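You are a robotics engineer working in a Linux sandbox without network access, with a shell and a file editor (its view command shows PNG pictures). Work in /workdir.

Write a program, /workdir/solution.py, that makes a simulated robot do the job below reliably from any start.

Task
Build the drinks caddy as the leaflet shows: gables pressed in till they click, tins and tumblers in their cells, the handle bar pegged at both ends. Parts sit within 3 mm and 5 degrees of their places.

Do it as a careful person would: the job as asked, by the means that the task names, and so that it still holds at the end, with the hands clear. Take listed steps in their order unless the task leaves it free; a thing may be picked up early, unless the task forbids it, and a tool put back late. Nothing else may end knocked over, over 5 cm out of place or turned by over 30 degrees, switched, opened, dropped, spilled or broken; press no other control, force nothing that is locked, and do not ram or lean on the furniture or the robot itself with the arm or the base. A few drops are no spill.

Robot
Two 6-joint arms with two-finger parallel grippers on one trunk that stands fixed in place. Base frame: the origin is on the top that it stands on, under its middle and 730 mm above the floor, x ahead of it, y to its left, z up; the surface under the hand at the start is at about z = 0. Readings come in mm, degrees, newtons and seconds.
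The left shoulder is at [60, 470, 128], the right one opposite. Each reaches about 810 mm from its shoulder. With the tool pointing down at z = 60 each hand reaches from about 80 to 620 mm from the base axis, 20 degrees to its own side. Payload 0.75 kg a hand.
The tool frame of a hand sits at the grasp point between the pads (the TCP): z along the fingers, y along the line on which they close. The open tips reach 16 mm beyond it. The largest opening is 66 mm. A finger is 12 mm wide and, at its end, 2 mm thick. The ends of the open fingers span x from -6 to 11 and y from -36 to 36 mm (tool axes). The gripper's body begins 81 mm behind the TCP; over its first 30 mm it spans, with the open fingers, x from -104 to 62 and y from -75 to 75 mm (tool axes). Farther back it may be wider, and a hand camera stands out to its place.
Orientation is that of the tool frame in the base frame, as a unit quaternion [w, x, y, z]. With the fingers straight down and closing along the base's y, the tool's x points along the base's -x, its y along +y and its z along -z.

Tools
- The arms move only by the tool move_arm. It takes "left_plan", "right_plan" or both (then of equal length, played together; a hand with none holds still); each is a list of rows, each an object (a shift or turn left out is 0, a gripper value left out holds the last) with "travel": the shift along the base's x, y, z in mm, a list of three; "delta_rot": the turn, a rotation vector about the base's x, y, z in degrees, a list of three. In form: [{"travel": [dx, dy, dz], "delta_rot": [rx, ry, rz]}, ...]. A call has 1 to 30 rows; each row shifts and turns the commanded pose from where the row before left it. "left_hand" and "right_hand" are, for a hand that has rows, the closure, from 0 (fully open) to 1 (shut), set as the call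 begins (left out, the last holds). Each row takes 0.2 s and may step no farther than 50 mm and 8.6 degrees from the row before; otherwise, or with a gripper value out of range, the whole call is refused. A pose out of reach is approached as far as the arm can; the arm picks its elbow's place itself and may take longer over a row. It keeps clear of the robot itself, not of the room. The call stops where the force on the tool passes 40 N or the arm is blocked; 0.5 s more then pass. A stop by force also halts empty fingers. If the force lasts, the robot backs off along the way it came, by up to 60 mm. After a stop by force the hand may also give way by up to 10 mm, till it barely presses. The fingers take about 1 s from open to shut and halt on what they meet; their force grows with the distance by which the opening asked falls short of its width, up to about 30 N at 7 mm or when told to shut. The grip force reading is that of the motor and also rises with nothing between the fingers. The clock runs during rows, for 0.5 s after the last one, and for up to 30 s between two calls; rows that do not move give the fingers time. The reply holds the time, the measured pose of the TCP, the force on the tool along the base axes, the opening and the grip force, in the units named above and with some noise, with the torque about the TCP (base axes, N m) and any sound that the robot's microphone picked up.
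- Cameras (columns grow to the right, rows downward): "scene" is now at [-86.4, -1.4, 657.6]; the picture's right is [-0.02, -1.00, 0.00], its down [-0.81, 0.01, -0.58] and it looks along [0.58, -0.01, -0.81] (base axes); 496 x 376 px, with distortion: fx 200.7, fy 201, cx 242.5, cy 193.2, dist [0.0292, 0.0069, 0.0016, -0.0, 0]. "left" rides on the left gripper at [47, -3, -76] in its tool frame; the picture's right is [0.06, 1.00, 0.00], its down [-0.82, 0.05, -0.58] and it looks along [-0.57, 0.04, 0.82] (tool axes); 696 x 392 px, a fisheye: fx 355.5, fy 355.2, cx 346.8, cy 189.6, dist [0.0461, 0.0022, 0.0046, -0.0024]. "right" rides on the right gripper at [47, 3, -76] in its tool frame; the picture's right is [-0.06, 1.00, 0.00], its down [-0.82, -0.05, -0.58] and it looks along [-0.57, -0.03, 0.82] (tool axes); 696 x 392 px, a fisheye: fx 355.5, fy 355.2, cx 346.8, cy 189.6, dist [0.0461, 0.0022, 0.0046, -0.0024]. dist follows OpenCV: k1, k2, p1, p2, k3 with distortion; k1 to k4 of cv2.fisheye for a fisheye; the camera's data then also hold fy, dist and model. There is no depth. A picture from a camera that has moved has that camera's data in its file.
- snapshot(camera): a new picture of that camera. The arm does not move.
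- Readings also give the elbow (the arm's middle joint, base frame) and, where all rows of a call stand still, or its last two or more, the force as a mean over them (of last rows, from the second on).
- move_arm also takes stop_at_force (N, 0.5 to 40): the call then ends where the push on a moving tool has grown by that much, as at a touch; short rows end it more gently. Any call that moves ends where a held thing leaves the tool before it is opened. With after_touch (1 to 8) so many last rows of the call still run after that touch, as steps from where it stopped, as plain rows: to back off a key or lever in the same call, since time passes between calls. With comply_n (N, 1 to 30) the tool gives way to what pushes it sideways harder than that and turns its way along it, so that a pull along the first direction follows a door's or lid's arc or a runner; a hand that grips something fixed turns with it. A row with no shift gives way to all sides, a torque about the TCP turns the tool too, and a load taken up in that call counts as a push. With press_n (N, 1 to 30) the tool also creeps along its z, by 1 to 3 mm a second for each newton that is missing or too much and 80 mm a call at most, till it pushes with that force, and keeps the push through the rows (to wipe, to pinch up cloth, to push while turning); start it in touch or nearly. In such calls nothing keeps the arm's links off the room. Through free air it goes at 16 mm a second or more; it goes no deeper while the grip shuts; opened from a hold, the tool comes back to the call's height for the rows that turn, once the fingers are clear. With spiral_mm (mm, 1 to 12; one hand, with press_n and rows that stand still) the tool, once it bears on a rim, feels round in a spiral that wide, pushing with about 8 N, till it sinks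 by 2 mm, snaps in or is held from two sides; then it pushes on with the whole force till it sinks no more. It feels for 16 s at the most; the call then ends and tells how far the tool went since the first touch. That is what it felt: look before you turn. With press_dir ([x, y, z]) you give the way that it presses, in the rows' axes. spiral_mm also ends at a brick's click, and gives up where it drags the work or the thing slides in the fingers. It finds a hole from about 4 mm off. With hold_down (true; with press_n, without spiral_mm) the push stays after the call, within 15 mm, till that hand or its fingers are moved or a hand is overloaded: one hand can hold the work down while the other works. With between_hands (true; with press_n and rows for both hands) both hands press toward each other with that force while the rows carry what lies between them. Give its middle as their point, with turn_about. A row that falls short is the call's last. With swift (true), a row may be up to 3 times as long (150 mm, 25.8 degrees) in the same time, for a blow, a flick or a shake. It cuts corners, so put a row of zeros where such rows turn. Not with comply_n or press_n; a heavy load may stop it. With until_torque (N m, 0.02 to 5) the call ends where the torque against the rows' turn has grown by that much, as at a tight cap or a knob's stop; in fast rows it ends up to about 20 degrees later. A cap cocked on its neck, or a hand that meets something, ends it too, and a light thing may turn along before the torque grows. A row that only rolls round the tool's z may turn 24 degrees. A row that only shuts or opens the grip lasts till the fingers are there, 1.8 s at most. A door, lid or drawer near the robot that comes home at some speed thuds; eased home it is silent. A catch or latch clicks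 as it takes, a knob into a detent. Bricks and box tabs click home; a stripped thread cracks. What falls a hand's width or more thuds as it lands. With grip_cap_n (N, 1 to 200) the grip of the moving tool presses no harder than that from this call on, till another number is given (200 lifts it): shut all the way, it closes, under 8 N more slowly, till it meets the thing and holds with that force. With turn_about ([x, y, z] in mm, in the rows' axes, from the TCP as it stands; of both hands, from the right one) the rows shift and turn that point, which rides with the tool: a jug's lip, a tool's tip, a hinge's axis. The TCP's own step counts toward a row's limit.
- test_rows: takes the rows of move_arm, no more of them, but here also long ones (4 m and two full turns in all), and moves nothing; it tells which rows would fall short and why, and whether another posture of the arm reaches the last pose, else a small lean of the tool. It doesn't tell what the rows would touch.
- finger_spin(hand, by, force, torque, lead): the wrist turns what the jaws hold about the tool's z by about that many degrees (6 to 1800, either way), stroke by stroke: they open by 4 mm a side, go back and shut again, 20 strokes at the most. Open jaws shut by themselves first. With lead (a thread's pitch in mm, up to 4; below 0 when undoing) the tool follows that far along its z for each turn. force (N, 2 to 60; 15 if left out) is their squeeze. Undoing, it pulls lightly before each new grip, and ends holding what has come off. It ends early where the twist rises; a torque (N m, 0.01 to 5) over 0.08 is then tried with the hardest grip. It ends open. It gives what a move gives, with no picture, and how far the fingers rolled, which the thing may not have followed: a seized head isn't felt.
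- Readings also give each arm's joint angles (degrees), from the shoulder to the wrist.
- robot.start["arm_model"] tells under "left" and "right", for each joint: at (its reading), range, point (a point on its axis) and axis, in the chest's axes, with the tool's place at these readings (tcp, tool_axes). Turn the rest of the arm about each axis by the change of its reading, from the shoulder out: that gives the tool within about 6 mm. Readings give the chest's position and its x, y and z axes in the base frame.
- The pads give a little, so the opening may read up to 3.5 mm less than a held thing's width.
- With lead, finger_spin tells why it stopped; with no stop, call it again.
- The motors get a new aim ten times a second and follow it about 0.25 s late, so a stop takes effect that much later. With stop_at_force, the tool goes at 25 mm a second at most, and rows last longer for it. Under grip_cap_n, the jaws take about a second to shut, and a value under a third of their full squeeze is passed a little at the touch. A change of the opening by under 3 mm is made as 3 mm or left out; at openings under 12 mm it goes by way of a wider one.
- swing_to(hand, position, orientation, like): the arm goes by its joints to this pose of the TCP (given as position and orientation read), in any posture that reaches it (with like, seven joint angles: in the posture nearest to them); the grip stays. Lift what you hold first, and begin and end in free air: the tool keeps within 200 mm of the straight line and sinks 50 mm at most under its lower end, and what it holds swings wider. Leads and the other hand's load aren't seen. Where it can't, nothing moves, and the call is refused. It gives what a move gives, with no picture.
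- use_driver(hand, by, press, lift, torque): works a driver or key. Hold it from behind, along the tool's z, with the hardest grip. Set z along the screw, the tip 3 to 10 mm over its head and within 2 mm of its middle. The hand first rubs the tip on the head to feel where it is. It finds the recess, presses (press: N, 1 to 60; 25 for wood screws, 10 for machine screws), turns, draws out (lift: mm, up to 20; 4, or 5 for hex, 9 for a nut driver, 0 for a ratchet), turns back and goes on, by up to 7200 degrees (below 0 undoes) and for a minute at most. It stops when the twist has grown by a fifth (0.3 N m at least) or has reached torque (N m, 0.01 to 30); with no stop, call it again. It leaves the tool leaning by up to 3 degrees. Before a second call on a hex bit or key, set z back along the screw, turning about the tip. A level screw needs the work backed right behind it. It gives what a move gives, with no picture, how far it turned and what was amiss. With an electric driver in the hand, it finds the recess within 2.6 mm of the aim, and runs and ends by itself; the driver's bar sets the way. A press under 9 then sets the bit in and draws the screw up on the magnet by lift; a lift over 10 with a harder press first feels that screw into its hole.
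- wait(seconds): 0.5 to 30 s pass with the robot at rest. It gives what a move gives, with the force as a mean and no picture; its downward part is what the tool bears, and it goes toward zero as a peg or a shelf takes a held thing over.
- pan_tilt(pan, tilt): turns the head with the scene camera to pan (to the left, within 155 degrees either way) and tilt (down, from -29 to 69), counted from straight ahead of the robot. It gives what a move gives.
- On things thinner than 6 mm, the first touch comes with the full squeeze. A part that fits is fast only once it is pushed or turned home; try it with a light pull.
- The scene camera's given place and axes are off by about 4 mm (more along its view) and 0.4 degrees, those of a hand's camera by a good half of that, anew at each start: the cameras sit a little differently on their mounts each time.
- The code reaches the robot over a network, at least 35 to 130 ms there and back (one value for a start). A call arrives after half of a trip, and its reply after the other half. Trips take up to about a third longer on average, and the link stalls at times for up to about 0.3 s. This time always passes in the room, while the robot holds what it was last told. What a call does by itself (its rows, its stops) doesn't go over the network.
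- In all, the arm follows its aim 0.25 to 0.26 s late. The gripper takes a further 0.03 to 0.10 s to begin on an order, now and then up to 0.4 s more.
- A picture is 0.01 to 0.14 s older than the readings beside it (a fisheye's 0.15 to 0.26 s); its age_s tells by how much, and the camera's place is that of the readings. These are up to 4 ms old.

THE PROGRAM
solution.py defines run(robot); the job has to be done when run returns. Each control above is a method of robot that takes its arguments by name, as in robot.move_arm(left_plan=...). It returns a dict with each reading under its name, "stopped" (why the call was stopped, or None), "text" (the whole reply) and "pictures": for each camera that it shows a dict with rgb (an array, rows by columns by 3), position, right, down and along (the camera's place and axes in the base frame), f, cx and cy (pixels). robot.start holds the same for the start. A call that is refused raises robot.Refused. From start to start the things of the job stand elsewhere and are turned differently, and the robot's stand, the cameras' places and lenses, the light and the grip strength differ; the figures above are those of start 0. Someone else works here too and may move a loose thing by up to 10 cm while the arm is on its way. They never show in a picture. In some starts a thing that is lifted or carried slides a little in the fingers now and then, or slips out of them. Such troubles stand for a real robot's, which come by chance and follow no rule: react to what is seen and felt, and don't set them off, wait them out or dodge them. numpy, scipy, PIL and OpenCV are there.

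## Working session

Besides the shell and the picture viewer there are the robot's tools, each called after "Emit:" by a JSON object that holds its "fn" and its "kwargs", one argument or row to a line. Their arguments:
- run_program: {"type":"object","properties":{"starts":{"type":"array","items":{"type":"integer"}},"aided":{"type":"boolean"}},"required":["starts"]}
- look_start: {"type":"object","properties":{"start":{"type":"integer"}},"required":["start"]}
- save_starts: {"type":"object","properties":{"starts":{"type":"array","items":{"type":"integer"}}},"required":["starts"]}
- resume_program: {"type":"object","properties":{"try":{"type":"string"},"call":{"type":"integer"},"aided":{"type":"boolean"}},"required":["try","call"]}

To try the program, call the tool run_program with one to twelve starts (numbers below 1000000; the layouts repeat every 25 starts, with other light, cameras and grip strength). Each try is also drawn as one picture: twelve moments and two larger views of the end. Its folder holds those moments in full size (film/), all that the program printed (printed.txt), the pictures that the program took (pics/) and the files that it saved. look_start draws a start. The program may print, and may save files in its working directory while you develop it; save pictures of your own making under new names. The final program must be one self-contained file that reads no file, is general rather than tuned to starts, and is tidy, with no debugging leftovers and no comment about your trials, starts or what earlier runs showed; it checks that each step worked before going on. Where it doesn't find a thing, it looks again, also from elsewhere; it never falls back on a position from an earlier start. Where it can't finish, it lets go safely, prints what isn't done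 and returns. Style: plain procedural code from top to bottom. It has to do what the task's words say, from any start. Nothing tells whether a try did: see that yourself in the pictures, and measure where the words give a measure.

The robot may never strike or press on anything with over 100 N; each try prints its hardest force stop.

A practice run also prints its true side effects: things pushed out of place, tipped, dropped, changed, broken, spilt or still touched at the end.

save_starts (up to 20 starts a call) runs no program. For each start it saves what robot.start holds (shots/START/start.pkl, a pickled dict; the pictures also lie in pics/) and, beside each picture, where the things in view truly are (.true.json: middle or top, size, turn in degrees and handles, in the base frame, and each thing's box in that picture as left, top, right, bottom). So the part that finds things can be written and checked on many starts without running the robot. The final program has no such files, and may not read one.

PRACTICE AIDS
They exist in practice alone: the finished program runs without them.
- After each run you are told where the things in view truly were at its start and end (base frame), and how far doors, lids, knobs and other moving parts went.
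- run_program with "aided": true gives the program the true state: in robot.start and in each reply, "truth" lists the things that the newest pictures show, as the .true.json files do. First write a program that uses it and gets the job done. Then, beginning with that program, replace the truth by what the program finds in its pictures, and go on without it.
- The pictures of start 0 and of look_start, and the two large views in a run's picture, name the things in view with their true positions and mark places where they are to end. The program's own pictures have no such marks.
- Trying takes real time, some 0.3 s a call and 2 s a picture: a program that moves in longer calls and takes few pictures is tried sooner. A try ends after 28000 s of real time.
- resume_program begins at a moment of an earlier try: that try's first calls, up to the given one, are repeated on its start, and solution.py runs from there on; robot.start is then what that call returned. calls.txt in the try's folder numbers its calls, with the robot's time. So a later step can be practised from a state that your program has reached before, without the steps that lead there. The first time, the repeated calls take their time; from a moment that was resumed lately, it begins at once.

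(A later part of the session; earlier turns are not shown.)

```bash
cd /workdir && cat src/a_base.py src/d_motion.py
```

```text
"""Builds the drinks caddy. Lengths are in mm, angles in degrees, poses are 4 x 4 matrices."""
import contextlib
import functools
import heapq
import itertools
import math
from types import SimpleNamespace as Record

import cv2
import numpy as np
from scipy import ndimage
from scipy.optimize import least_squares
from scipy.spatial import ConvexHull
from scipy.spatial.transform import Rotation

HANDS = ("left", "right")
OTHER = {"left": "right", "right": "left"}
UP = np.array([0.0, 0.0, 1.0])
DOWN = np.diag([-1.0, 1.0, -1.0])


class Trouble(Exception):
    """A step did not work."""


class NoWay(Trouble):
    """An arm cannot get to a pose; it has not moved."""


# ---------------------------------------------------------------- poses

def rx(a):
    c, s = math.cos(math.radians(a)), math.sin(math.radians(a))
    return np.array([[1, 0, 0], [0, c, -s], [0, s, c]])


def ry(a):
    c, s = math.cos(math.radians(a)), math.sin(math.radians(a))
    return np.array([[c, 0, s], [0, 1, 0], [-s, 0, c]])


def rz(a):
    c, s = math.cos(math.radians(a)), math.sin(math.radians(a))
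    return np.array([[c, -s, 0], [s, c, 0], [0, 0, 1]])


def turn(vector):
    return cv2.Rodrigues(np.radians(np.asarray(vector, float)))[0]


def turn_vector(R):
    return Rotation.from_matrix(R).as_rotvec(degrees=True)


def pose(p=(0, 0, 0), R=None):
    T = np.eye(4)
    T[:3, 3] = p
    if R is not None:
        T[:3, :3] = R
    return T


def twist(x):
    return pose(x[:3], turn(x[3:6]))


def inverse(T):
    return np.linalg.inv(T)


def apply(T, points):
    return np.asarray(points, float) @ T[:3, :3].T + T[:3, 3]


def shifted(T, by):
    return pose(T[:3, 3] + by, T[:3, :3])


def gap(A, B):
    """Shift and turn, in base axes, that lead from pose A to pose B."""
    return np.r_[B[:3, 3] - A[:3, 3], turn_vector(B[:3, :3] @ A[:3, :3].T)]


def moved(T, step):
    return pose(T[:3, 3] + step[:3], turn(step[3:]) @ T[:3, :3])


def norm(v):
    return float(np.linalg.norm(v))


def unit(v):
    return v / np.maximum(np.linalg.norm(v, axis=-1, keepdims=True), 1e-9)


def heading(v):
    return math.degrees(math.atan2(v[1], v[0]))


def wrap(angle, period=360):
    return (angle + period / 2) % period - period / 2


def lean(T):
    return math.degrees(math.acos(min(1.0, max(-1.0, T[2, 2]))))


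# ---------------------------------------------------------------- the arms' geometry

SHOULDER = {"left": np.array([60.0, 470.0, 128.0]), "right": np.array([60.0, -470.0, 128.0])}
ELBOW = np.array([59.55, 0.0, 300.0])
FOREARM, WRIST_TO_TCP = 300.0, 199.8
JOINT_SIGNS = {"left": np.array([-1, 1, 1, -1, 1, -1]), "right": np.ones(6)}
JOINT_LOW = np.array([-170, -99, 27, -168, 8, -168])
JOINT_HIGH = np.array([170, 65, 170, 168, 122, 168])


def chain(hand, q):
    """The tool's pose, and a point on and the direction of each joint's axis."""
    R0 = rz(q[0])
    R1 = R0 @ ry(q[1])
    R2 = R1 @ ry(q[2])
    R3 = R2 @ rz(q[3])
    R5 = R3 @ ry(q[4]) @ rz(q[5])
    shoulder = SHOULDER[hand]
    elbow = shoulder + R1 @ ELBOW
    wrist = elbow + FOREARM * R2[:, 2]
    points = np.array([shoulder, shoulder, elbow, wrist, wrist, wrist])
    axes = np.array([UP, R0[:, 1], R0[:, 1], R2[:, 2], R3[:, 1], R5[:, 2]])
    return pose(wrist + WRIST_TO_TCP * R5[:, 2], R5), points, axes


def forward(hand, q):
    return chain(hand, q)[0]


def jacobian(hand, q):
    """The tool's shift and turn for one degree of each joint."""
    T, points, axes = chain(hand, q)
    return np.hstack([np.radians(np.cross(axes, T[:3, 3] - points)), axes]).T


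def solve_joints(hand, T):
    """Joint angles for tool poses, elbow up; beyond the arm's length the elbow is past its limit."""
    x, y, z = np.moveaxis(T[..., :3, 3] - WRIST_TO_TCP * T[..., :3, 2] - SHOULDER[hand], -1, 0)
    upper, kink = norm(ELBOW), math.atan2(ELBOW[0], ELBOW[2])
    bend = np.arccos(np.clip((x * x + y * y + z * z - upper ** 2 - FOREARM ** 2) / (2 * upper * FOREARM), -1, 1))
    swing = np.arctan2(y, x)
    raised = np.arctan2(np.hypot(x, y), z) - np.arctan2(FOREARM * np.sin(bend), upper + FOREARM * np.cos(bend))
    c0, s0, c, s = np.cos(swing), np.sin(swing), np.cos(raised + bend), np.sin(raised + bend)
    M = np.stack([c0 * c, s0 * c, -s, -s0, c0, 0 * s, c0 * s, s0 * s, c], -1).reshape(x.shape + (3, 3)) @ T[..., :3, :3]
    return np.degrees(np.stack([swing, raised - kink, bend + kink, np.arctan2(M[..., 1, 2], M[..., 0, 2]),
                                np.arccos(M[..., 2, 2].clip(-1, 1)), np.arctan2(M[..., 2, 1], -M[..., 2, 0])], -1))


def spare_of(q):
    """How many degrees the joints have left before their limits; those of an outstretched elbow count for less."""
    return np.minimum((q - JOINT_LOW) * [1, 1, 0.6, 1, 1, 1], JOINT_HIGH - q).min(-1)


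def read_joints(hand, reading):
    """Joint angles as the motors tell them, sharpened by the finer position reading."""
    q = np.array(reading[hand + "_joint angles"])[[0, 1, 3, 4, 5, 6]] * JOINT_SIGNS[hand]
    w, x, y, z = reading[hand + "_orientation"]
    T = pose(reading[hand + "_position"], Rotation.from_quat([x, y, z, w]).as_matrix())
    weights = np.array([8, 8, 8, 20, 20, 20.0])
    A = np.vstack([jacobian(hand, q) * weights[:, None], 20 * np.eye(6)])
    b = np.r_[gap(forward(hand, q), T) * weights, np.zeros(6)]
    return q + np.linalg.lstsq(A, b, rcond=None)[0]


# ---------------------------------------------------------------- moving
#
# Each joint rests somewhere in a band round its command: it trails by its friction and hangs by its
# share of the weight. The commands lead by that much, and a Kalman filter learns the amounts:
# sag (6), friction (6) and the error of the book-kept command (6).

SAG = np.array([0.0, 1.25, 0.25, 0.0, 0.17, 0.0])
FRICTION = np.array([0.12, 1.15, 0.4, 0.08, 0.2, 0.12])
LAG_SPREAD = np.r_[0.1, 0.3, 0.2, 0.2, 0.2, 0.1, 0.2 * FRICTION, 3, 3, 6, 0.5, 0.5, 0.5]
SCATTER = np.array([0.55, 0.55, 0.55, 0.12, 0.12, 0.12])
COMPLIANCE = np.array([0.24, 0.26, 0.2, 0.8, 0.55, 1.0])
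FULL_OPENING = 66.0


def new_arm(hand, reading):
    q = read_joints(hand, reading)
    arm = Record(hand=hand, q=q, lag=np.r_[SAG, FRICTION, np.zeros(6)], lag_cov=np.diag(LAG_SPREAD ** 2),
                 base=np.eye(4), offsets=np.zeros(6), mount=np.eye(4),
                 camera=inverse(forward(hand, q)) @ given_pose(reading["pictures"][hand]),
                 opening=reading[hand + "_grip_width"], force=np.zeros(3), holds=None, hold=None, grip=None)
    lose_command(arm)
    return arm


def tool(arm, q=None):
    """Where the tool truly is, or would be at other joint readings."""
    return arm.base @ forward(arm.hand, (arm.q if q is None else q) + arm.offsets)


def postures(arm, poses):
    """The joint readings for true poses."""
    return solve_joints(arm.hand, inverse(arm.base) @ poses) - arm.offsets


def joints_for(arm, T, spare=0.0):
    """The joint readings for a pose; None unless it lies within reach with that many degrees to spare."""
    q = postures(arm, T)
    return q if spare_of(q) > spare else None


def arm_bodies(arm, q=None):
    joints = chain(arm.hand, arm.q if q is None else q)[1]
    links = [link_body(joints[0] * [1, 1, 0], joints[0], 75), link_body(joints[0], joints[2], 50),
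             link_body(joints[2], joints[3], 50)]
    return gripper_bodies(tool(arm, q), arm.opening) + links


def carry(arm):
    if arm.holds:
        arm.holds.T = tool(arm) @ inverse(arm.grip)


def take_reading(job, reading):
    for arm in job.arms.values():
        arm.q = read_joints(arm.hand, reading)
        arm.opening = reading[arm.hand + "_grip_width"]
        arm.force = np.array(reading[arm.hand + "_force"])
        carry(arm)
    job.clicked |= "snap" in str(reading.get("heard"))
    return reading


def weight_shares(q):
    """How each joint's sag and friction compare with those at a middling reach."""
    lever = (0.55 * math.sin(math.radians(q[1] + 11)) + 0.45 * math.sin(math.radians(q[1] + q[2]))) / 0.75
    return np.array([1, lever, 1, 1, 1, 1]), np.array([1, 0.4 + 0.6 * abs(lever), 1, 1, 1, 1])


def command_for(arm, q, side):
    """The command under which the joints come to rest at q, when they get there from that side."""
    hanging, rubbing = weight_shares(q)
    return moved(forward(arm.hand, q + side * rubbing * arm.lag[6:12] - hanging * arm.lag[:6]), -arm.lag[12:])


def learn_lag(arm, sliding, distance):
    """Updates the lag model from the joints that were sliding when the arm came to rest."""
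    aimed = solve_joints(arm.hand, moved(arm.command, arm.lag[12:]))
    if spare_of(aimed) < -5:
        return
    hanging, rubbing = weight_shares(arm.q)
    to_joints = np.linalg.inv(jacobian(arm.hand, arm.q))
    arm.lag_cov[12:, 12:] += np.diag((0.35 + min(distance, 300) / 90) * SCATTER) ** 2
    H = np.hstack([np.diag(hanging), -np.diag(rubbing * arm.side), to_joints])
    miss = wrap(arm.q - aimed) - H[:, :12] @ arm.lag[:12]
    noise = to_joints * SCATTER ** 2 @ to_joints.T + np.diag(np.where(sliding, 0.03, FRICTION) ** 2)
    gain = arm.lag_cov @ H.T @ np.linalg.inv(H @ arm.lag_cov @ H.T + noise)
    arm.lag = arm.lag + gain @ miss
    arm.lag[6:12] = arm.lag[6:12].clip(0.4 * FRICTION, 2 * FRICTION)
    arm.lag_cov = arm.lag_cov - gain @ H @ arm.lag_cov


def send(job, arm, commands, still=0, **options):
    """Plays a list of commanded poses; returns the last reading."""
    rows, last = [], arm.command
    for command in commands:
        step = gap(last, command)
        count = int(max(norm(step[:3]) / 49, norm(step[3:]) / 8.5)) + 1
        rows += [step / count] * count
        last = command
    rows += [np.zeros(6)] * still
    for batch in np.array_split(rows, math.ceil(len(rows) / 30)):
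        plan = [{"travel": row[:3].tolist(), "delta_rot": row[3:].tolist()} for row in batch]
        reading = take_reading(job, job.robot.move_arm(**{arm.hand + "_plan": plan}, **options))
        for row in batch:
            arm.command = moved(arm.command, row)
        reading["stopped"] = reading["stopped"] or reading.get("cut short")
        if reading["stopped"]:
            lose_command(arm)
            break
    check_hold(job, arm)
    return reading


def check_hold(job, arm):
    if arm.holds and arm.opening < 0.4 * arm.hold.width:
        part, arm.holds = arm.holds, None
        lose(job, part)
        raise Trouble(f"the {part.kind} slipped out of the fingers")


def group_of(job, base):
    """A body with all that stands on or in it."""
    return [base] + [body for body in job.bodies if body.base is base]


def lose(job, body):
    """Forgets where a thing is, with all that it carries."""
    body.last_seen, body.base, body.done = body.last_seen if body.T is None else body.T, None, False
    for part in group_of(job, body):
        part.T = None


def lose_command(arm):
    """Where the command is not known, it is taken to be the one that holds the arm where it is."""
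    arm.side = np.zeros(6)
    arm.lag[12:] = arm.lag_cov[12:, :] = arm.lag_cov[:, 12:] = 0
    arm.lag_cov[12:, 12:] = np.diag(LAG_SPREAD[12:]) ** 2
    arm.command = command_for(arm, arm.q, arm.side)


def eased(size):
    """The shares of a way at which rows end, easing in and out; at full speed it would take size rows."""
    count = math.ceil(size) + (2 if size > 1 else 0)
    speeds = np.minimum(1, np.minimum(np.arange(1, count + 1) / 2, np.arange(count, 0, -1) ** 2 / 6))
    return np.cumsum(speeds) / speeds.sum()


def line(arm, A, B, pace):
    """Joint angles, a row apart, on the straight way from A to B."""
    step = gap(A, B)
    size = max(norm(step[:3]) / pace, norm(step[3:]) / min(7.5, pace / 3), 0.1)
    path = [joints_for(arm, moved(A, step * share)) for share in eased(size)]
    if any(q is None for q in path):
        raise NoWay(f"a pose is out of the {arm.hand} arm's reach")
    return path


def sweep(hand, a, b, pace):
    """Joint angles, a row apart, on the even way from one posture to another."""
    spots = np.array([forward(hand, a + (b - a) * share)[:3, 3] for share in np.linspace(0, 1, 5)])
    length = np.linalg.norm(np.diff(spots, axis=0), axis=1).sum()
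    turned = max(np.abs(b - a).max(), norm(gap(forward(hand, a), forward(hand, b))[3:]))
    return [a + (b - a) * share for share in eased(max(length / pace, turned / 7.5, 0.1))]


def follow(job, arm, path, still=1, free=True, **options):
    """Leads the arm through joint angles. With free, it touches nothing and the lag is learnt."""
    commands, before, start = [], arm.q, arm.q
    for q in path:
        arm.side = (arm.side + (q - before) / (0.03 + 0.1 * FRICTION)).clip(-1, 1)
        commands.append(command_for(arm, q, arm.side))
        before = q
    reading = send(job, arm, commands, still, **options)
    if free and still and not reading["stopped"]:
        learn_lag(arm, (arm.q - start) * arm.side > 0.1, 7 * np.abs(arm.q - start).max())
    return reading


def go(job, arm, target, pace=30, **options):
    return follow(job, arm, line(arm, tool(arm), target, pace), **options)


def bear_on(job, arm, q, force):
    """Pushes on what the tool touches in a posture, leading each joint by as much as it gives under that force."""
    give = COMPLIANCE * (np.degrees(jacobian(arm.hand, q)[:3]).T @ force / 1000)
    start, end = solve_joints(arm.hand, np.array([arm.command, command_for(arm, q + give, arm.side)]))
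    return send(job, arm, [forward(arm.hand, start + (end - start) * share) for share in np.linspace(0.15, 1, 7)], still=3)


def back_off(job, arm, distance):
    """Draws the tool back along its fingers, or as far as the arm can."""
    for share in (1, 0.8, 0.6, 0.4):
        target = tool(arm) @ pose(-share * distance * UP)
        if joints_for(arm, target, 1) is not None:
            return go(job, arm, target, 10, free=False, still=2)


def closure(arm, width):
    return {arm.hand + "_hand": min(1.0, max(0.0, 1 - width / FULL_OPENING))}


def set_opening(job, arm, width, **options):
    return send(job, arm, [], 1, **closure(arm, width), **options)


# ---------------------------------------------------------------- keeping clear

POST = make_shape("dark", [round_piece((60, 0), (60, 30), sides=8), box(-130, 40, -40, 40, 30, 560),
                           box(-200, 20, -110, 110, 540, 780)], 0)
PALM_POINTS = np.vstack([PALM.marks[PALM.marks[:, 2] > -150],
                         [(x, y + x / 4, -68) for x in (-20, -7, 7, 20) for y in range(-64, 65, 13)],
                         [(x + y / 4, y, -82) for x in range(-100, -35, 9) for y in (-12, 0, 12)]])
LINK_SPOTS = np.linspace(0, 1, 7)[:, None]
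BEND_RADIUS = 62.0
WALL_WAYS = np.array([[1, 0], [0, 1], [0, -1]])
CELL, CORNER = 10.0, np.array([-250.0, -900.0])
NOWHERE = Record(heights=np.full((1, 1), -1e3), walls=np.full(3, 1e4))


@functools.cache
def finger_points():
    """Points all over the skin of a finger."""
    points = []
    for z in (16.5, 12, 6, -1, -8, -15, -22, -30, -39, -49, -59, -70):
        x0, x1, y0, y1 = (np.interp(z, FINGER_SECTIONS[:, 4], column) for column in FINGER_SECTIONS.T[:4])
        points += [(x, y, z) for x in np.linspace(x0, x1, int((x1 - x0) / 9) + 2) for y in (y0, y1)]
        points += [(x, (y0 + y1) / 2, z) for x in (x0, x1) if y1 - y0 > 9]
    return np.array(points)


def hand_points(opening, held=None, grip=None):
    """Points on a hand, and on what it holds, in the tool's frame."""
    points = [(finger_points() + [0, opening / 2, 0]) * [1, side, 1] for side in (-1, 1)] + [PALM_POINTS]
    if held:
        points.append(apply(inverse(grip), held.shape.marks[::3]))
    return np.vstack(points)


def placed_bodies(job):
    return [body for body in job.bodies if body.T is not None]


def fixed_obstacles(job, but):
    return [body for body in placed_bodies(job) if not among(body, but)] + [new_body("post", np.eye(4), POST)]


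def obstacles(job, arm):
    return fixed_obstacles(job, [arm.holds]) + arm_bodies(job.arms[OTHER[arm.hand]])


def above_ground(job, points):
    """How high points lie above the table and the strange things on it."""
    cells = ((points[..., :2] - CORNER) / CELL).round().astype(int).clip(0, np.array(job.heights.shape) - 1)
    return points[..., 2] - job.heights[cells[..., 0], cells[..., 1]]


def room_for(job, points, radii, bodies, enough):
    """The least distance, up to enough, from some balls to the table, walls, strange things and those bodies."""
    to_walls = (job.walls - points[:, :2] @ WALL_WAYS.T).min(1)
    room = min(enough, (np.minimum(above_ground(job, points), to_walls) - radii).min())
    for body in bodies:
        corners = apply(body.T, body.shape.corners)
        slack = (radii + enough)[:, None]
        near = np.flatnonzero(((points > corners.min(0) - slack) & (points < corners.max(0) + slack)).all(1))
        if len(near):
            wary = 12 if body.shape.colour == "dark" else 0
            depth = depth_in(body.shape, apply(inverse(body.T), points[near]))
            room = min(room, (depth - radii[near]).min() - wary)
    return room


def clearance(job, arm, path, points, bodies, enough=30.0, margins=0.0):
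    """The least room, beyond any margins, that an arm has on a path, with those points in its tool's frame."""
    balls = []
    for q in path:
        T, joints, _ = chain(arm.hand, q + arm.offsets)
        bend = joints[0] + rz(q[0]) @ ry(q[1]) @ (ELBOW[2] * UP)
        balls.append(np.vstack([apply(T, points), joints[2] + LINK_SPOTS * (joints[3] - joints[2]), apply(T, [0, 0, -160]), bend]))
    balls = apply(arm.base, balls)
    radii = np.r_[np.zeros(len(points)), np.full(len(LINK_SPOTS) + 1, 42.0), BEND_RADIUS] + np.broadcast_to(margins, len(path))[:, None]
    gripper = balls[:, :len(points)] - SHOULDER[arm.hand]
    own_base = np.maximum(np.hypot(gripper[..., 0], gripper[..., 1]) - 80, gripper[..., 2] - 50) - radii[:, :len(points)]
    return min(own_base.min(), room_for(job, balls.reshape(-1, 3), radii.ravel(), bodies, enough))


def raised(arm, q, level):
    """The posture with the tool lifted to a level, and drawn in if it has to be."""
    T = tool(arm, q)
    inward = unit((SHOULDER[arm.hand] - T[:3, 3]) * [1, 1, 0])
    for pull in range(0, 200, 25):
        lifted = joints_for(arm, shifted(T, max(0, level - T[2, 3]) * UP + pull * inward), 3)
        if lifted is not None and np.abs(lifted - q).max() < 90:
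            return lifted
    return q


def plain_detours(arm, start, goal):
    """Lists of postures by way of which an arm may get to a goal: up and across, or first back along the fingers."""
    lowest = tool(arm, goal)[2, 3] if arm.holds else 0
    levels = [lowest] + [level for level in (150, 190, 230, 270, 310, 360) if level > lowest]
    for level in levels:
        yield [raised(arm, start, level), raised(arm, goal, level)]
    for back, level in itertools.product((60, 120), levels[::2]):
        if (q := joints_for(arm, tool(arm, start) @ pose(-back * UP), 3)) is not None:
            yield [q, raised(arm, q, level), raised(arm, goal, level)]


def winding_detours(start, goal, is_free):
    """A list of postures found by growing a random tree from either end, if the two meet."""
    def nearest(tree, q):
        return min(tree, key=lambda way: norm((way[-1] - q) * [1, 1, 1, 0.4, 0.5, 0.3]))

    random, trees = np.random.default_rng(2), ([[start]], [[goal]])
    for number in range(500):
        own, other = trees[number % 2], trees[1 - number % 2]
        aim = (own[random.integers(len(own))][-1] + random.normal(size=6) * random.choice([6, 15, 30]) * [1, 1, 1, 1.5, 1.5, 1.5])
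        way = nearest(own, aim) + [aim.clip(JOINT_LOW + 5, JOINT_HIGH - 5)]
        if is_free(*way[-2:]):
            own.append(way)
            rest = nearest(other, way[-1])
            if is_free(way[-1], rest[-1]):
                stops, kept = (way + rest[::-1])[::1 - 2 * (number % 2)], [0]
                while kept[-1] < len(stops) - 1:
                    later = range(len(stops) - 1, kept[-1] + 1, -1)
                    kept.append(next((i for i in later if is_free(stops[kept[-1]], stops[i])), kept[-1] + 1))
                yield [stops[i] for i in kept]
                return


def rows_through(arm, stops, pace):
    """Joint angles, a row apart, through some postures. The first and the last stretch are straight."""
    path = stops[:1]
    for number, (a, b) in enumerate(zip(stops, stops[1:])):
        if np.abs(b - a).max() > 0.01:
            straight = number in (0, len(stops) - 2) and min(spare_of(a), spare_of(b)) > 1
            path += line(arm, tool(arm, a), tool(arm, b), pace) if straight else sweep(arm.hand, a, b, pace)
    return path


def route(job, arm, goal, winding):
    """Joint angles, a row apart, on a free way to a posture; only with winding may it be other than a plain one."""
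    start, bodies, points = arm.q, obstacles(job, arm), hand_points(arm.opening, arm.holds, arm.grip)
    at_ends = [min(job.margin, clearance(job, arm, [q], points, bodies)) for q in (start, goal)]
    ends = [forward(arm.hand, q)[:3, 3] for q in (start, goal)]

    def has_room(path, wanted):
        spots = np.array([forward(arm.hand, q)[:3, 3] for q in path])
        needs = [room - 1 + 0.3 * np.maximum(0, np.linalg.norm(spots - end, axis=1) - 70) for room, end in zip(at_ends, ends)]
        return spots[:, 2].max() < 480 and clearance(job, arm, path, points, bodies, 1, np.minimum(wanted, np.minimum(*needs))) >= 0

    for wanted in (job.margin, job.margin / (3 if winding else 1.5)) if at_ends[1] > -13 else ():
        more = winding_detours(start, goal, lambda a, b: has_room([b], wanted) and has_room(sweep(arm.hand, a, b, 18), wanted))
        for detour in itertools.chain(plain_detours(arm, start, goal), more if winding else ()):
            with contextlib.suppress(NoWay):
                if has_room(rows_through(arm, [start, *detour, goal], 18), wanted):
                    return rows_through(arm, [start, *detour, goal], 34 if arm.holds else 44)
    raise NoWay(f"the {arm.hand} arm finds no free way")


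def travel(job, arm, target, winding=False, **options):
    """Takes the tool to a pose by a free way."""
    goal = joints_for(arm, target)
    if goal is None:
        raise NoWay(f"a pose is out of the {arm.hand} arm's reach")
    if follow(job, arm, route(job, arm, goal, winding), 2, **options)["stopped"]:
        raise Trouble(f"the {arm.hand} arm was stopped on its way")


def park(job, arm):
    """Takes an arm out of the way, and out of the head camera's view of the work."""
    side = np.sign(SHOULDER[arm.hand][1])
    home = pose([290, side * 420, 330], rz(-side * 10) @ ry(-15) @ DOWN)
    if norm(gap(tool(arm), home)[:3]) > 30:
        with contextlib.suppress(NoWay):
            travel(job, arm, home, winding=True)
```

```bash
cd /workdir && cat src/e_looking.py src/f_finding.py src/k_job.py
```

```text
# ---------------------------------------------------------------- looking

def camera_pose(arm, q=None):
    return tool(arm, q) @ arm.camera @ arm.mount


def look(job, camera):
    """Takes a picture, balanced so that the table has its usual colour."""
    picture = job.robot.snapshot(camera=camera)["pictures"][camera]
    screens = []
    if camera == "scene":
        T = job.head_error @ given_pose(picture)
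    else:
        arm = job.arms[camera]
        arm.q = solve_joints(camera, given_pose(picture) @ inverse(arm.camera))
        T = camera_pose(arm)
        carry(arm)
    for arm in job.arms.values():
        parts = arm_bodies(arm)
        screens += parts[:2] if arm.hand == camera else parts
    view = new_view(camera, picture, T, screens)
    gains = table_gains(view, placed_bodies(job))
    if gains is not None:
        job.gains[camera].append(gains)
    if job.gains[camera]:
        view.rgb *= np.median(job.gains[camera][-9:], axis=0)
    return view


def viewpoint(arm, target, azimuth, dip, distance):
    """The tool's pose from which its camera sees a point between the open fingers."""
    R = rz(azimuth) @ ry(dip - 65) @ DOWN
    eye = target - distance * R @ ry(-25) @ UP
    return pose(eye - R @ arm.camera[:3, 3], R)


def viewpoints(job, arm, target, dips, distances, azimuths=range(0, 360, 20)):
    """The viewpoints that an arm reaches."""
    found = []
    for azimuth, dip, distance in itertools.product(azimuths, dips, distances):
        T = viewpoint(arm, target, azimuth, dip, distance)
        q = joints_for(arm, T, 8)
        if q is not None:
            found.append(Record(T=T, q=q, azimuth=azimuth, dip=dip, distance=distance))
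    return found


def make_way(job, arm, poses):
    """Parks the other arm if it would be near this one at those poses."""
    other = job.arms[OTHER[arm.hand]]
    points = hand_points(FULL_OPENING, arm.holds, arm.grip)
    if not other.holds and clearance(NOWHERE, arm, postures(arm, np.array(poses)), points, arm_bodies(other)) < 30:
        park(job, other)


def reach(job, arm, target, **options):
    """Takes the tool to a pose, with the other arm out of the way."""
    make_way(job, arm, [target])
    try:
        travel(job, arm, target, **options)
    except NoWay:
        park(job, job.arms[OTHER[arm.hand]])
        travel(job, arm, target, winding=True, **options)


def free_viewpoints(job, arm, choices, cost, avoided=()):
    """Those of some viewpoints at which an arm is clear of all things, the cheapest first."""
    points, bodies = hand_points(FULL_OPENING), fixed_obstacles(job, []) + list(avoided)
    return (choice for choice in sorted(choices, key=cost) if clearance(job, arm, [choice.q], points, bodies) >= job.margin)


def look_from(job, arm, choices, go_there=reach):
    """A picture from the first of some viewpoints that an arm gets to."""
    for choice in itertools.islice(choices, 4):
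        with contextlib.suppress(NoWay):
            if norm(gap(tool(arm), choice.T)) > 8 or arm.opening < FULL_OPENING - 3:
                go_there(job, arm, choice.T, **closure(arm, FULL_OPENING))
            return look(job, arm.hand)
    raise NoWay(f"the {arm.hand} camera finds no place to look from")


def effort(arm, q):
    return np.abs(q - arm.q).max()


# ---------------------------------------------------------------- calibrating
#
# The motors read each joint with a constant error, and each arm's base and camera sit a little off
# their given places. All this follows from pictures of the caddy's floor and of the fingertips, taken
# in very different postures.

CALIBRATION_SPREAD = np.array([[1.2, 0.6, 0.6, 2.5, 2, 2.5], [3, 3, 2, 0.3, 0.3, 0.01], [1.5, 1.5, 1.5, 0.2, 0.2, 0.2]])


def new_sight(arm, q, T, error, result, slack):
    """A measured camera pose with what turns a miss against it into standard deviations."""
    cov = np.linalg.inv(result.information) * np.outer(error.spread, error.spread) + np.diag(slack) ** 2
    return Record(hand=arm.hand, q=q, T=T, whiten=np.linalg.inv(np.linalg.cholesky(cov)))


def sight_fingertips(arm, view):
    """Measures the hand camera's pose against its fingertips; None if they do not show well."""
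    tips = finger_bodies(tool(arm), arm.opening, FINGERTIPS)
    bare = Record(**dict(vars(view), screens=[]))
    error = freedom([3, 3, 3, 0.6, 0.6, 0.6], views=[bare], frame=tool(arm))
    result = fit([bare], tips, tips, [error], (20, 5, 3))
    if min(support(result, tip) for tip in tips) < 0.3:
        return None
    return new_sight(arm, None, inverse(tool(arm)) @ bare.T, error, result, [0.4, 0.25, 0.4, 0.15, 0.15, 0.15])


def sight_floor(job, arm, view, rough):
    """Measures the hand camera's pose against the floor; None if the floor does not show well."""
    floor = job.floor
    if rough:
        reach = np.array([170, 170, 0])
        found = hunt([view], [new_body("floor", pose(12 * UP))], floor.T[:3, 3] - reach, floor.T[:3, 3] + reach)
        if not found:
            return None
        seen = min((found[0][0] @ pose(12 * UP, rz(half)) for half in (0, 180)), key=lambda T: norm(gap(T, floor.T)[3:]))
        if norm(gap(seen, floor.T)[3:]) < 12:
            view.T = floor.T @ inverse(seen) @ view.T
            for screen in view.screens:
                screen.T = floor.T @ inverse(seen) @ screen.T
    error = freedom([8, 8, 8, 3, 3, 3], views=[view], frame=floor.T)
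    result = fit([view], [floor], placed_bodies(job), [error], (20, 8, 3, 3))
    if support(result, floor) < 0.55:
        return None
    return new_sight(arm, arm.q, inverse(floor.T) @ view.T, error, result, [0.2, 0.2, 0.2, 0.05, 0.05, 0.05])


def solve_calibration(job, sights):
    start = job.floor.T

    def residuals(x):
        for arm, (offsets, base, mount) in zip(job.arms.values(), x[:36].reshape(2, 3, 6) * CALIBRATION_SPREAD):
            shoulder = pose(SHOULDER[arm.hand])
            arm.offsets, arm.base, arm.mount = offsets, shoulder @ twist(base) @ inverse(shoulder), twist(mount)
        job.floor.T = start @ pose([10 * x[36], 10 * x[37], 0], rz(3 * x[38]))
        rows = [x]
        for sight in sights:
            arm = job.arms[sight.hand]
            seen = arm.camera @ arm.mount if sight.q is None else inverse(job.floor.T) @ camera_pose(arm, sight.q)
            rows.append(sight.whiten @ gap(np.eye(4), seen @ inverse(sight.T)))
        return np.concatenate(rows)

    job.calibration = least_squares(residuals, np.r_[job.calibration[:36], 0, 0, 0], loss="soft_l1", f_scale=3,
                                    ftol=1e-4, max_nfev=12).x
    residuals(job.calibration)


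def head_sight(job, near):
    """Where, near some pose, the head camera sees the caddy's floor, and how well."""
    floor = new_body("floor", near)
    result = fit([look(job, "scene")], [floor], [floor], [freedom([3, 3, 0.1, 0.1, 0.1, 1.5], [floor])], (5, 3, 3))
    return floor.T, support(result, floor)


def calibrate(job):
    """Calibrates both arms; what the head camera has found is then moved as the floor's place was."""
    sights, surveyed = [], job.floor.T
    before, shown = head_sight(job, surveyed)
    solve_calibration(job, sights)
    for arm in job.arms.values():
        choices = viewpoints(job, arm, job.floor.T[:3, 3], (35, 50, 65, 80), (240, 300, 360))
        visited, taken, parked = [], 0, arm_bodies(job.arms[OTHER[arm.hand]])
        while taken < 7 and len(visited) < 12:
            def cost(choice):
                if not visited:
                    return effort(arm, choice.q) + 3 * abs(choice.dip - 60)
                novelty = min(norm((choice.q - q) * [2, 1, 1, 1, 1, 0.5]) for q in visited)
                return 0.25 * effort(arm, choice.q) - novelty
            try:
                view = look_from(job, arm, free_viewpoints(job, arm, choices, cost, parked))
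            except NoWay:
                break
            visited.append(arm.q)
            tips = sight_fingertips(arm, view) if taken < 2 else None
            sight = sight_floor(job, arm, view, rough=taken < 3)
            if sight:
                sights += [sight, tips] if tips else [sight]
                taken += 1
                solve_calibration(job, sights)
        if taken < 4:
            raise Trouble(f"the {arm.hand} camera does not see the caddy's floor")
        park(job, arm)
    after, shown_after = head_sight(job, surveyed)
    if shown_after < 0.6 * shown or norm(gap(before, after)) > 3:
        raise Trouble("the caddy's floor has been moved")
    job.head_error = pose(gap(surveyed, job.floor.T)[:3]) @ job.head_error
    for body in placed_bodies(job):
        if body is not job.floor:
            body.T = shifted(body.T, gap(surveyed, job.floor.T)[:3])


# ---------------------------------------------------------------- finding things

STANDING = ("floor", "plate rack", "rail rack", "bar", "tumbler", *LIDS)
SEARCHED = (([60, -560], [680, 760]), ([60, -280], [680, 760]))


def map_room(job, views):
    """Finds the table's far edges, and how high any strange things on it may be.

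    The largest of those ahead is the leaflet, which leans back from its foot."""
    ground = np.stack(np.meshgrid(*map(np.arange, job.heights.shape), [0], indexing="ij"), -1)[:, :, 0] * CELL
    ground[..., :2] += CORNER
    column = ground[:, :, None] + np.arange(0, 330, 15)[:, None] * UP
    bare, odd = np.zeros((2,) + column.shape[:3], bool)
    for view in views:
        hidden = ndimage.binary_dilation(expected_sight(view, placed_bodies(job)).colours != "table", iterations=5)
        table = likeness(cv2.GaussianBlur(view.rgb, (0, 0), 1), "table") > 0.35
        pixels = project(view, column)
        shown = in_picture(view, pixels, 2) & ((column - view.T[:3, 3]) @ view.T[:3, 2] > 150)
        bare |= shown & (sample(np.float32(table), pixels) > 0.5)
        odd |= shown & (sample(np.float32(~table & ~hidden), pixels) > 0.5)
    top = ndimage.binary_opening(bare[..., 0], iterations=2)
    xs, ys = ground[top.sum(1) > 20, 0, 0], ground[0, top.sum(0) > 20, 1]
    job.walls = np.array([xs.max(initial=600), ys.max(initial=560), -ys.min(initial=-560)])
    strange = ndimage.binary_opening(odd[..., 0] & ~bare[..., 0], iterations=2)
    inside = (ground[..., 0] > 0) & (ground[..., :2] @ WALL_WAYS.T < job.walls - 20).all(-1)
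    labels, ahead = ndimage.label(strange & inside)[0], (ground[..., 0] > 450) & (np.abs(ground[..., 1]) < 400)
    leaflet = ahead & (labels == np.argmax(np.bincount(labels[ahead & (labels > 0)], minlength=1)))
    behind_foot = CELL * ndimage.maximum_filter1d(np.cumsum(leaflet, axis=0), 9, axis=1)
    slopes = np.where(leaflet, 1.5 * behind_foot, 50 + 1.5 * CELL * ndimage.distance_transform_edt(strange))
    heights = np.minimum(15 * np.cumprod(~bare, axis=2).sum(2), slopes)
    job.heights = ndimage.grey_dilation(heights * (strange & inside), size=3)


def rest_pose(body):
    return pose(-body.shape.low[2] * UP)


def put_group(job, body, T):
    """Sets a body to a pose; what it carries goes with it."""
    for part in group_of(job, body)[1:]:
        part.T = T @ part.seat
    body.T = T


def misses_near(job, kind, T):
    """How often a thing that was taken for a part of a kind has come to nothing about there."""
    return sum(other == kind and norm(T[:2, 3] - spot) < 25 for other, spot in job.empty_spots)


def distrust(job, body):
    job.empty_spots += [(body.kind, body.T[:2, 3])] * (body.kind in SEATS)
    lose(job, body)


def candidates(job, body, views, low, high, count=1):
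    """Poses and merits at which a loose thing, standing as it should, may be."""
    group = group_of(job, body)
    parts = [new_body(part.kind, rest_pose(body) @ (np.eye(4) if part is body else part.seat), TELLING.get(part.kind))
             for part in sorted(group, key=lambda part: part.shape.colour == "wood")]
    heights = apply(parts[0].T, parts[0].shape.corners)[:, 2]
    known = [other for other in placed_bodies(job) if not among(other, group)]
    found = hunt(views, parts, [*low[:2], heights.min()], [*high[:2], heights.max()], known, count=count)
    return [(T @ rest_pose(body), merit) for T, merit in found if not misses_near(job, body.kind, T)]


def mirrors_table(view, T):
    """Whether the side of a tumbler at that pose has the table's colour, as polished steel has."""
    side = T[:3, 3] + 20 * unit((view.T[:3, 3] - T[:3, 3]) * [1, 1, 0]) + np.arange(0, 50, 8)[:, None] * UP
    return likeness(sample(view.rgb, project(view, side)), "table").mean() > 0.5


def find_standing(job, body, views, low, high):
    """Looks in one picture after another for a loose thing that stands as it should; tells whether it was found."""
    group, best = group_of(job, body), (0.65, [None] * len(job.bodies))
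    for view in views:
        for T, merit in candidates(job, body, [view], low, high, count=4 if body.kind in LIDS else 8):
            if body is job.floor and body.last_seen is not None and norm(gap(T, body.last_seen)[3:]) > 90:
                T = T @ pose(R=rz(180))
            if merit > (0.1 if body.shape.colour == "wood" else 0.37) and (body.kind != "tumbler" or mirrors_table(view, T)):
                put_group(job, body, T)
                score = merit + support(refine(job, body, [view], 5), *group)
                best = max(best, (score, [part.T for part in group]), key=lambda item: item[0])
        if best[0] > 0.85:
            break
    for part, T in zip(group, best[1]):
        part.T = T
    return body.T is not None


def scene_view(job, pan, tilt=58):
    take_reading(job, job.robot.pan_tilt(pan=pan, tilt=tilt))
    take_reading(job, job.robot.wait(seconds=0.5))
    return look(job, "scene")


def survey(job):
    """Looks with the head camera for what stands on the table and is not yet known; returns the pictures.

    The caddy, and a rack with parts in it, are also looked for from the hands."""
    for arm in job.arms.values():
        park(job, arm)
    views = [scene_view(job, pan) for pan in (40, -40, 0)][::-1]
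    for body in job.bodies:
        if body.T is None and body.base is None and body.kind in STANDING:
            find_standing(job, body, views, *SEARCHED[body.kind in LIDS])
    for body, y in itertools.product([job.floor] + [rack for rack in job.racks if group_of(job, rack)[1:]], (0, 250, -250)):
        if body.T is None:
            with contextlib.suppress(NoWay):
                find_standing(job, body, [look_down(job, np.array([240.0, y, 0]), (400, 450))], *SEARCHED[0])
    return views


# ---------------------------------------------------------------- the job

MOST_TROUBLES = 12


def new_job(robot):
    job = Record(robot=robot, arms={hand: new_arm(hand, robot.start) for hand in HANDS}, bodies=[], margin=30.0,
                 gains={camera: [] for camera in HANDS + ("scene",)}, head_error=np.eye(4), stand=None, clicked=False,
                 calibration=np.zeros(39), seats=dict(SEATS), failed_picks=[], empty_spots=[],
                 heights=np.zeros((110, 180)), walls=np.array([700.0, 570, 900]))

    def add(kind, base=None, seat=None):
        job.bodies.append(Record(kind=kind, shape=SHAPES[kind], T=None, base=base, seat=seat, done=False,
                                 last_seen=None, came_from=None, retakes=0))
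        return job.bodies[-1]

    job.floor = add("floor")
    job.racks = [add("plate rack"), add("rail rack")]
    for kind, y in zip(("divider", "divider", "gable", "gable"), PLATE_SLOTS):
        add(kind, job.racks[0], pose([0, y, 21]))
    for kind, y in zip(("middle rail", "side rail", "side rail"), RAIL_SLOTS):
        add(kind, job.racks[1], pose([0, y, 10]))
    for kind in ("bar", "orange tin", "lemon tin", "berry tin", "tumbler", "tumbler", "tumbler", "peg", "peg"):
        add(kind)
    return job


def get_bearings(job):
    """Finds the parts with the head camera, maps the room and calibrates the arms."""
    job.head_error = np.eye(4)
    for body in job.bodies:
        body.T = None
    views = survey(job)
    if any(body.T is None for body in [job.floor] + job.racks):
        raise Trouble("the caddy's floor or a rack of its parts is not to be seen")
    map_room(job, views)
    calibrate(job)


def prepare(job):
    for tries_left in (3, 2, 1, 0):
        try:
            get_bearings(job)
            break
        except Trouble as trouble:
            if not tries_left:
                raise
            print(f"Trying again: {trouble}.")
    job.margin = 15
    search(job, parts_of(job, "peg"), peg_block(job), 4)


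def peg_block(job):
    rack = job.racks[1]
    return apply(rack.last_seen if rack.T is None else rack.T, [0, 50, 0])


def find_part(job, part):
    """Looks for a part where it was last, then with the head camera, then all round."""
    if part.last_seen is None:
        middle = peg_block(job) if part.kind == "peg" else job.floor.T[:3, 3]
    else:
        middle = apply(part.last_seen, (part.shape.low + part.shape.high) / 2)
        if look_closely(job, part, middle):
            return
    if part.kind == "peg":
        search(job, [part], middle, 4)
        search(job, [part], peg_block(job), 4)
    search(job, [part], middle, len(SEARCH_PATTERN), [] if part.kind == "peg" else survey(job))


def tick_off(job, part, seat):
    part.done, part.base, part.seat = True, job.floor, seat


def find_missing(job, kind):
    """Looks for the caddy if it is lost, and for a part of a kind if it is lost or no other is at hand."""
    if job.floor.T is None or any(part.T is None and part.base for part in parts_of(job, kind)):
        survey(job)
    if job.floor.T is None:
        raise Trouble("the caddy is not to be seen")
    for part in parts_of(job, kind):
        if part.T is None and not holder(job) and (part.last_seen is not None or not loose_parts(job, kind)):
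            find_part(job, part)
            for seat in open_seats(job, kind):
                if part.T is not None and is_seated(job, part, seat) and (kind != "gable" or job.clicked):
                    return tick_off(job, part, seat)
    if not loose_parts(job, kind):
        raise Trouble(f"no {kind} is to be found")


def choose_tin_side(job):
    """The empty caddy is the same both ways round; the tins get the row that is easier to reach."""
    stands = np.array([job.floor.T, job.floor.T @ pose(R=rz(180))])
    if np.argmin(sum(work_costs(job, kind, stands) for kind in CANS)):
        job.seats.update({kind: [pose(-seat[:3, 3]) for seat in job.seats[kind]] for kind in CANS})


def holder(job):
    return next((arm for arm in job.arms.values() if arm.holds), None)


def pick_up(job, kind):
    if kind in CANS and not any(can.done for can in parts_of(job, *CANS)):
        choose_tin_side(job)
    job.plan = next_transfer(job, kind)
    if kind == "peg" and (job.plan is None or job.plan.cost > 2.5 * HANDOVER_COST or job.failed_picks):
        for peg in [job.plan.part] if job.plan else loose_parts(job, kind):
            if sweeping := plan_sweep(job, peg):
                sweep_out(job, peg, sweeping)
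                find_missing(job, kind)
                job.plan = next_transfer(job, kind)
                break
    if job.plan is None:
        job.stand = None
        for part in loose_parts(job, kind):
            (distrust if kind == "peg" else lose)(job, part.base or part)
        raise Trouble(f"no arm can get at the {kind}")
    try:
        take(job, job.plan)
    except Trouble:
        if job.plan.part.T is not None and len(job.failed_picks) % 3 == 2:
            lose(job, job.plan.part.base or job.plan.part)
        raise


def get_ready(job, seat):
    """Has the held part change hands till it is held well for a seat; returns the arm and the seat, suitably turned."""
    if (entered := entered_seat(job, holder(job).holds)) is not None:
        return holder(job), entered
    for _ in range(5):
        arm = holder(job)
        part, place = arm.holds, place_choice(job, arm, arm.holds, seat, arm.grip)
        present = Record(cost=0, arm=arm, hold=arm.hold, family=None, number=None, grip=arm.grip, giver=None,
                         place=place.cost if arm.hold is HANDLING[part.kind].sets[0] else np.inf)
        chain = [present] if present.place < HANDOVER_COST + 25 else plan_holds(job, part, seat, present)
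        if chain is None:
            break
        if len(chain) == 1:
            return arm, seat @ place.turn
        hand_over(job, chain[1])
    job.stand = None
    raise Trouble(f"no arm can take the {part.kind} to its place")


def put_in(job, kind):
    """Puts one more part of a kind into the caddy, beginning with the one in hand if there is one."""
    shifted_since = job.stand is None or norm(gap(job.stand, job.floor.T)) > 25 and not holder(job)
    if shifted_since and group_of(job, job.floor)[1:]:
        move_caddy(job)
    if not holder(job):
        if kind == "bar":
            review(job, *CANS)
        pick_up(job, kind)
    arm, seat = get_ready(job, job.plan.seat)
    part = arm.holds
    set_in(job, arm, seat)
    if kind == "peg":
        slide_bar(job, arm, seat, 0, HOLE_SPOT - (len(open_seats(job, kind)) > 1))
    tick_off(job, part, shifted(seat, gap(seat, inverse(job.floor.T) @ part.T)[:3] * [1, 0, 0]) if kind == "bar" else seat)
    let_go(job, arm, HANDLING[kind].retreat)
    views = [look(job, hand) for hand in [arm.hand] + [OTHER[arm.hand]] * (kind == "peg")]
    check_seats(job, [part] if kind in (*CANS, "bar", "peg") else [], views)


def review(job, *kinds):
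    """Looks into the caddy from two sides and checks the parts of some kinds."""
    check_seats(job, parts_of(job, *kinds), look_twice(job, apply(job.floor.T, 70 * UP), (230, 280)))


def build(job):
    """Puts the parts in, in the leaflet's order. After a trouble it goes on from where things are."""
    troubles = dict.fromkeys([*SEATS, None], 0)
    while True:
        kind = next_kind(job)
        try:
            if kind is None:
                return review(job, *CANS, "peg")
            if holder(job) and troubles[kind] % 4 == 3:
                set_aside(job, holder(job))
            find_missing(job, kind)
            if next_kind(job) == kind and loose_parts(job, kind):
                put_in(job, kind)
        except (Trouble, job.robot.Refused) as trouble:
            troubles[kind] += 1
            if troubles[kind] > MOST_TROUBLES:
                raise
            print(f"Trying again: {trouble}.")


def leave(job):
    """Lays down what the hands hold and takes them away."""
    for arm in job.arms.values():
        with contextlib.suppress(Trouble, job.robot.Refused):
            if arm.holds:
                set_aside(job, arm)
    for arm in job.arms.values():
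        with contextlib.suppress(Trouble, job.robot.Refused):
            park(job, arm)


def run(robot):
    job = new_job(robot)
    try:
        prepare(job)
        build(job)
        print("The caddy is built.")
    except (Trouble, robot.Refused) as trouble:
        left = [f"{len(open_seats(job, kind))} x {kind}" for kind in SEATS if open_seats(job, kind)]
        print(f"Giving up: {trouble}. Not done: {', '.join(left) or 'the last check'}.")
    leave(job)
```

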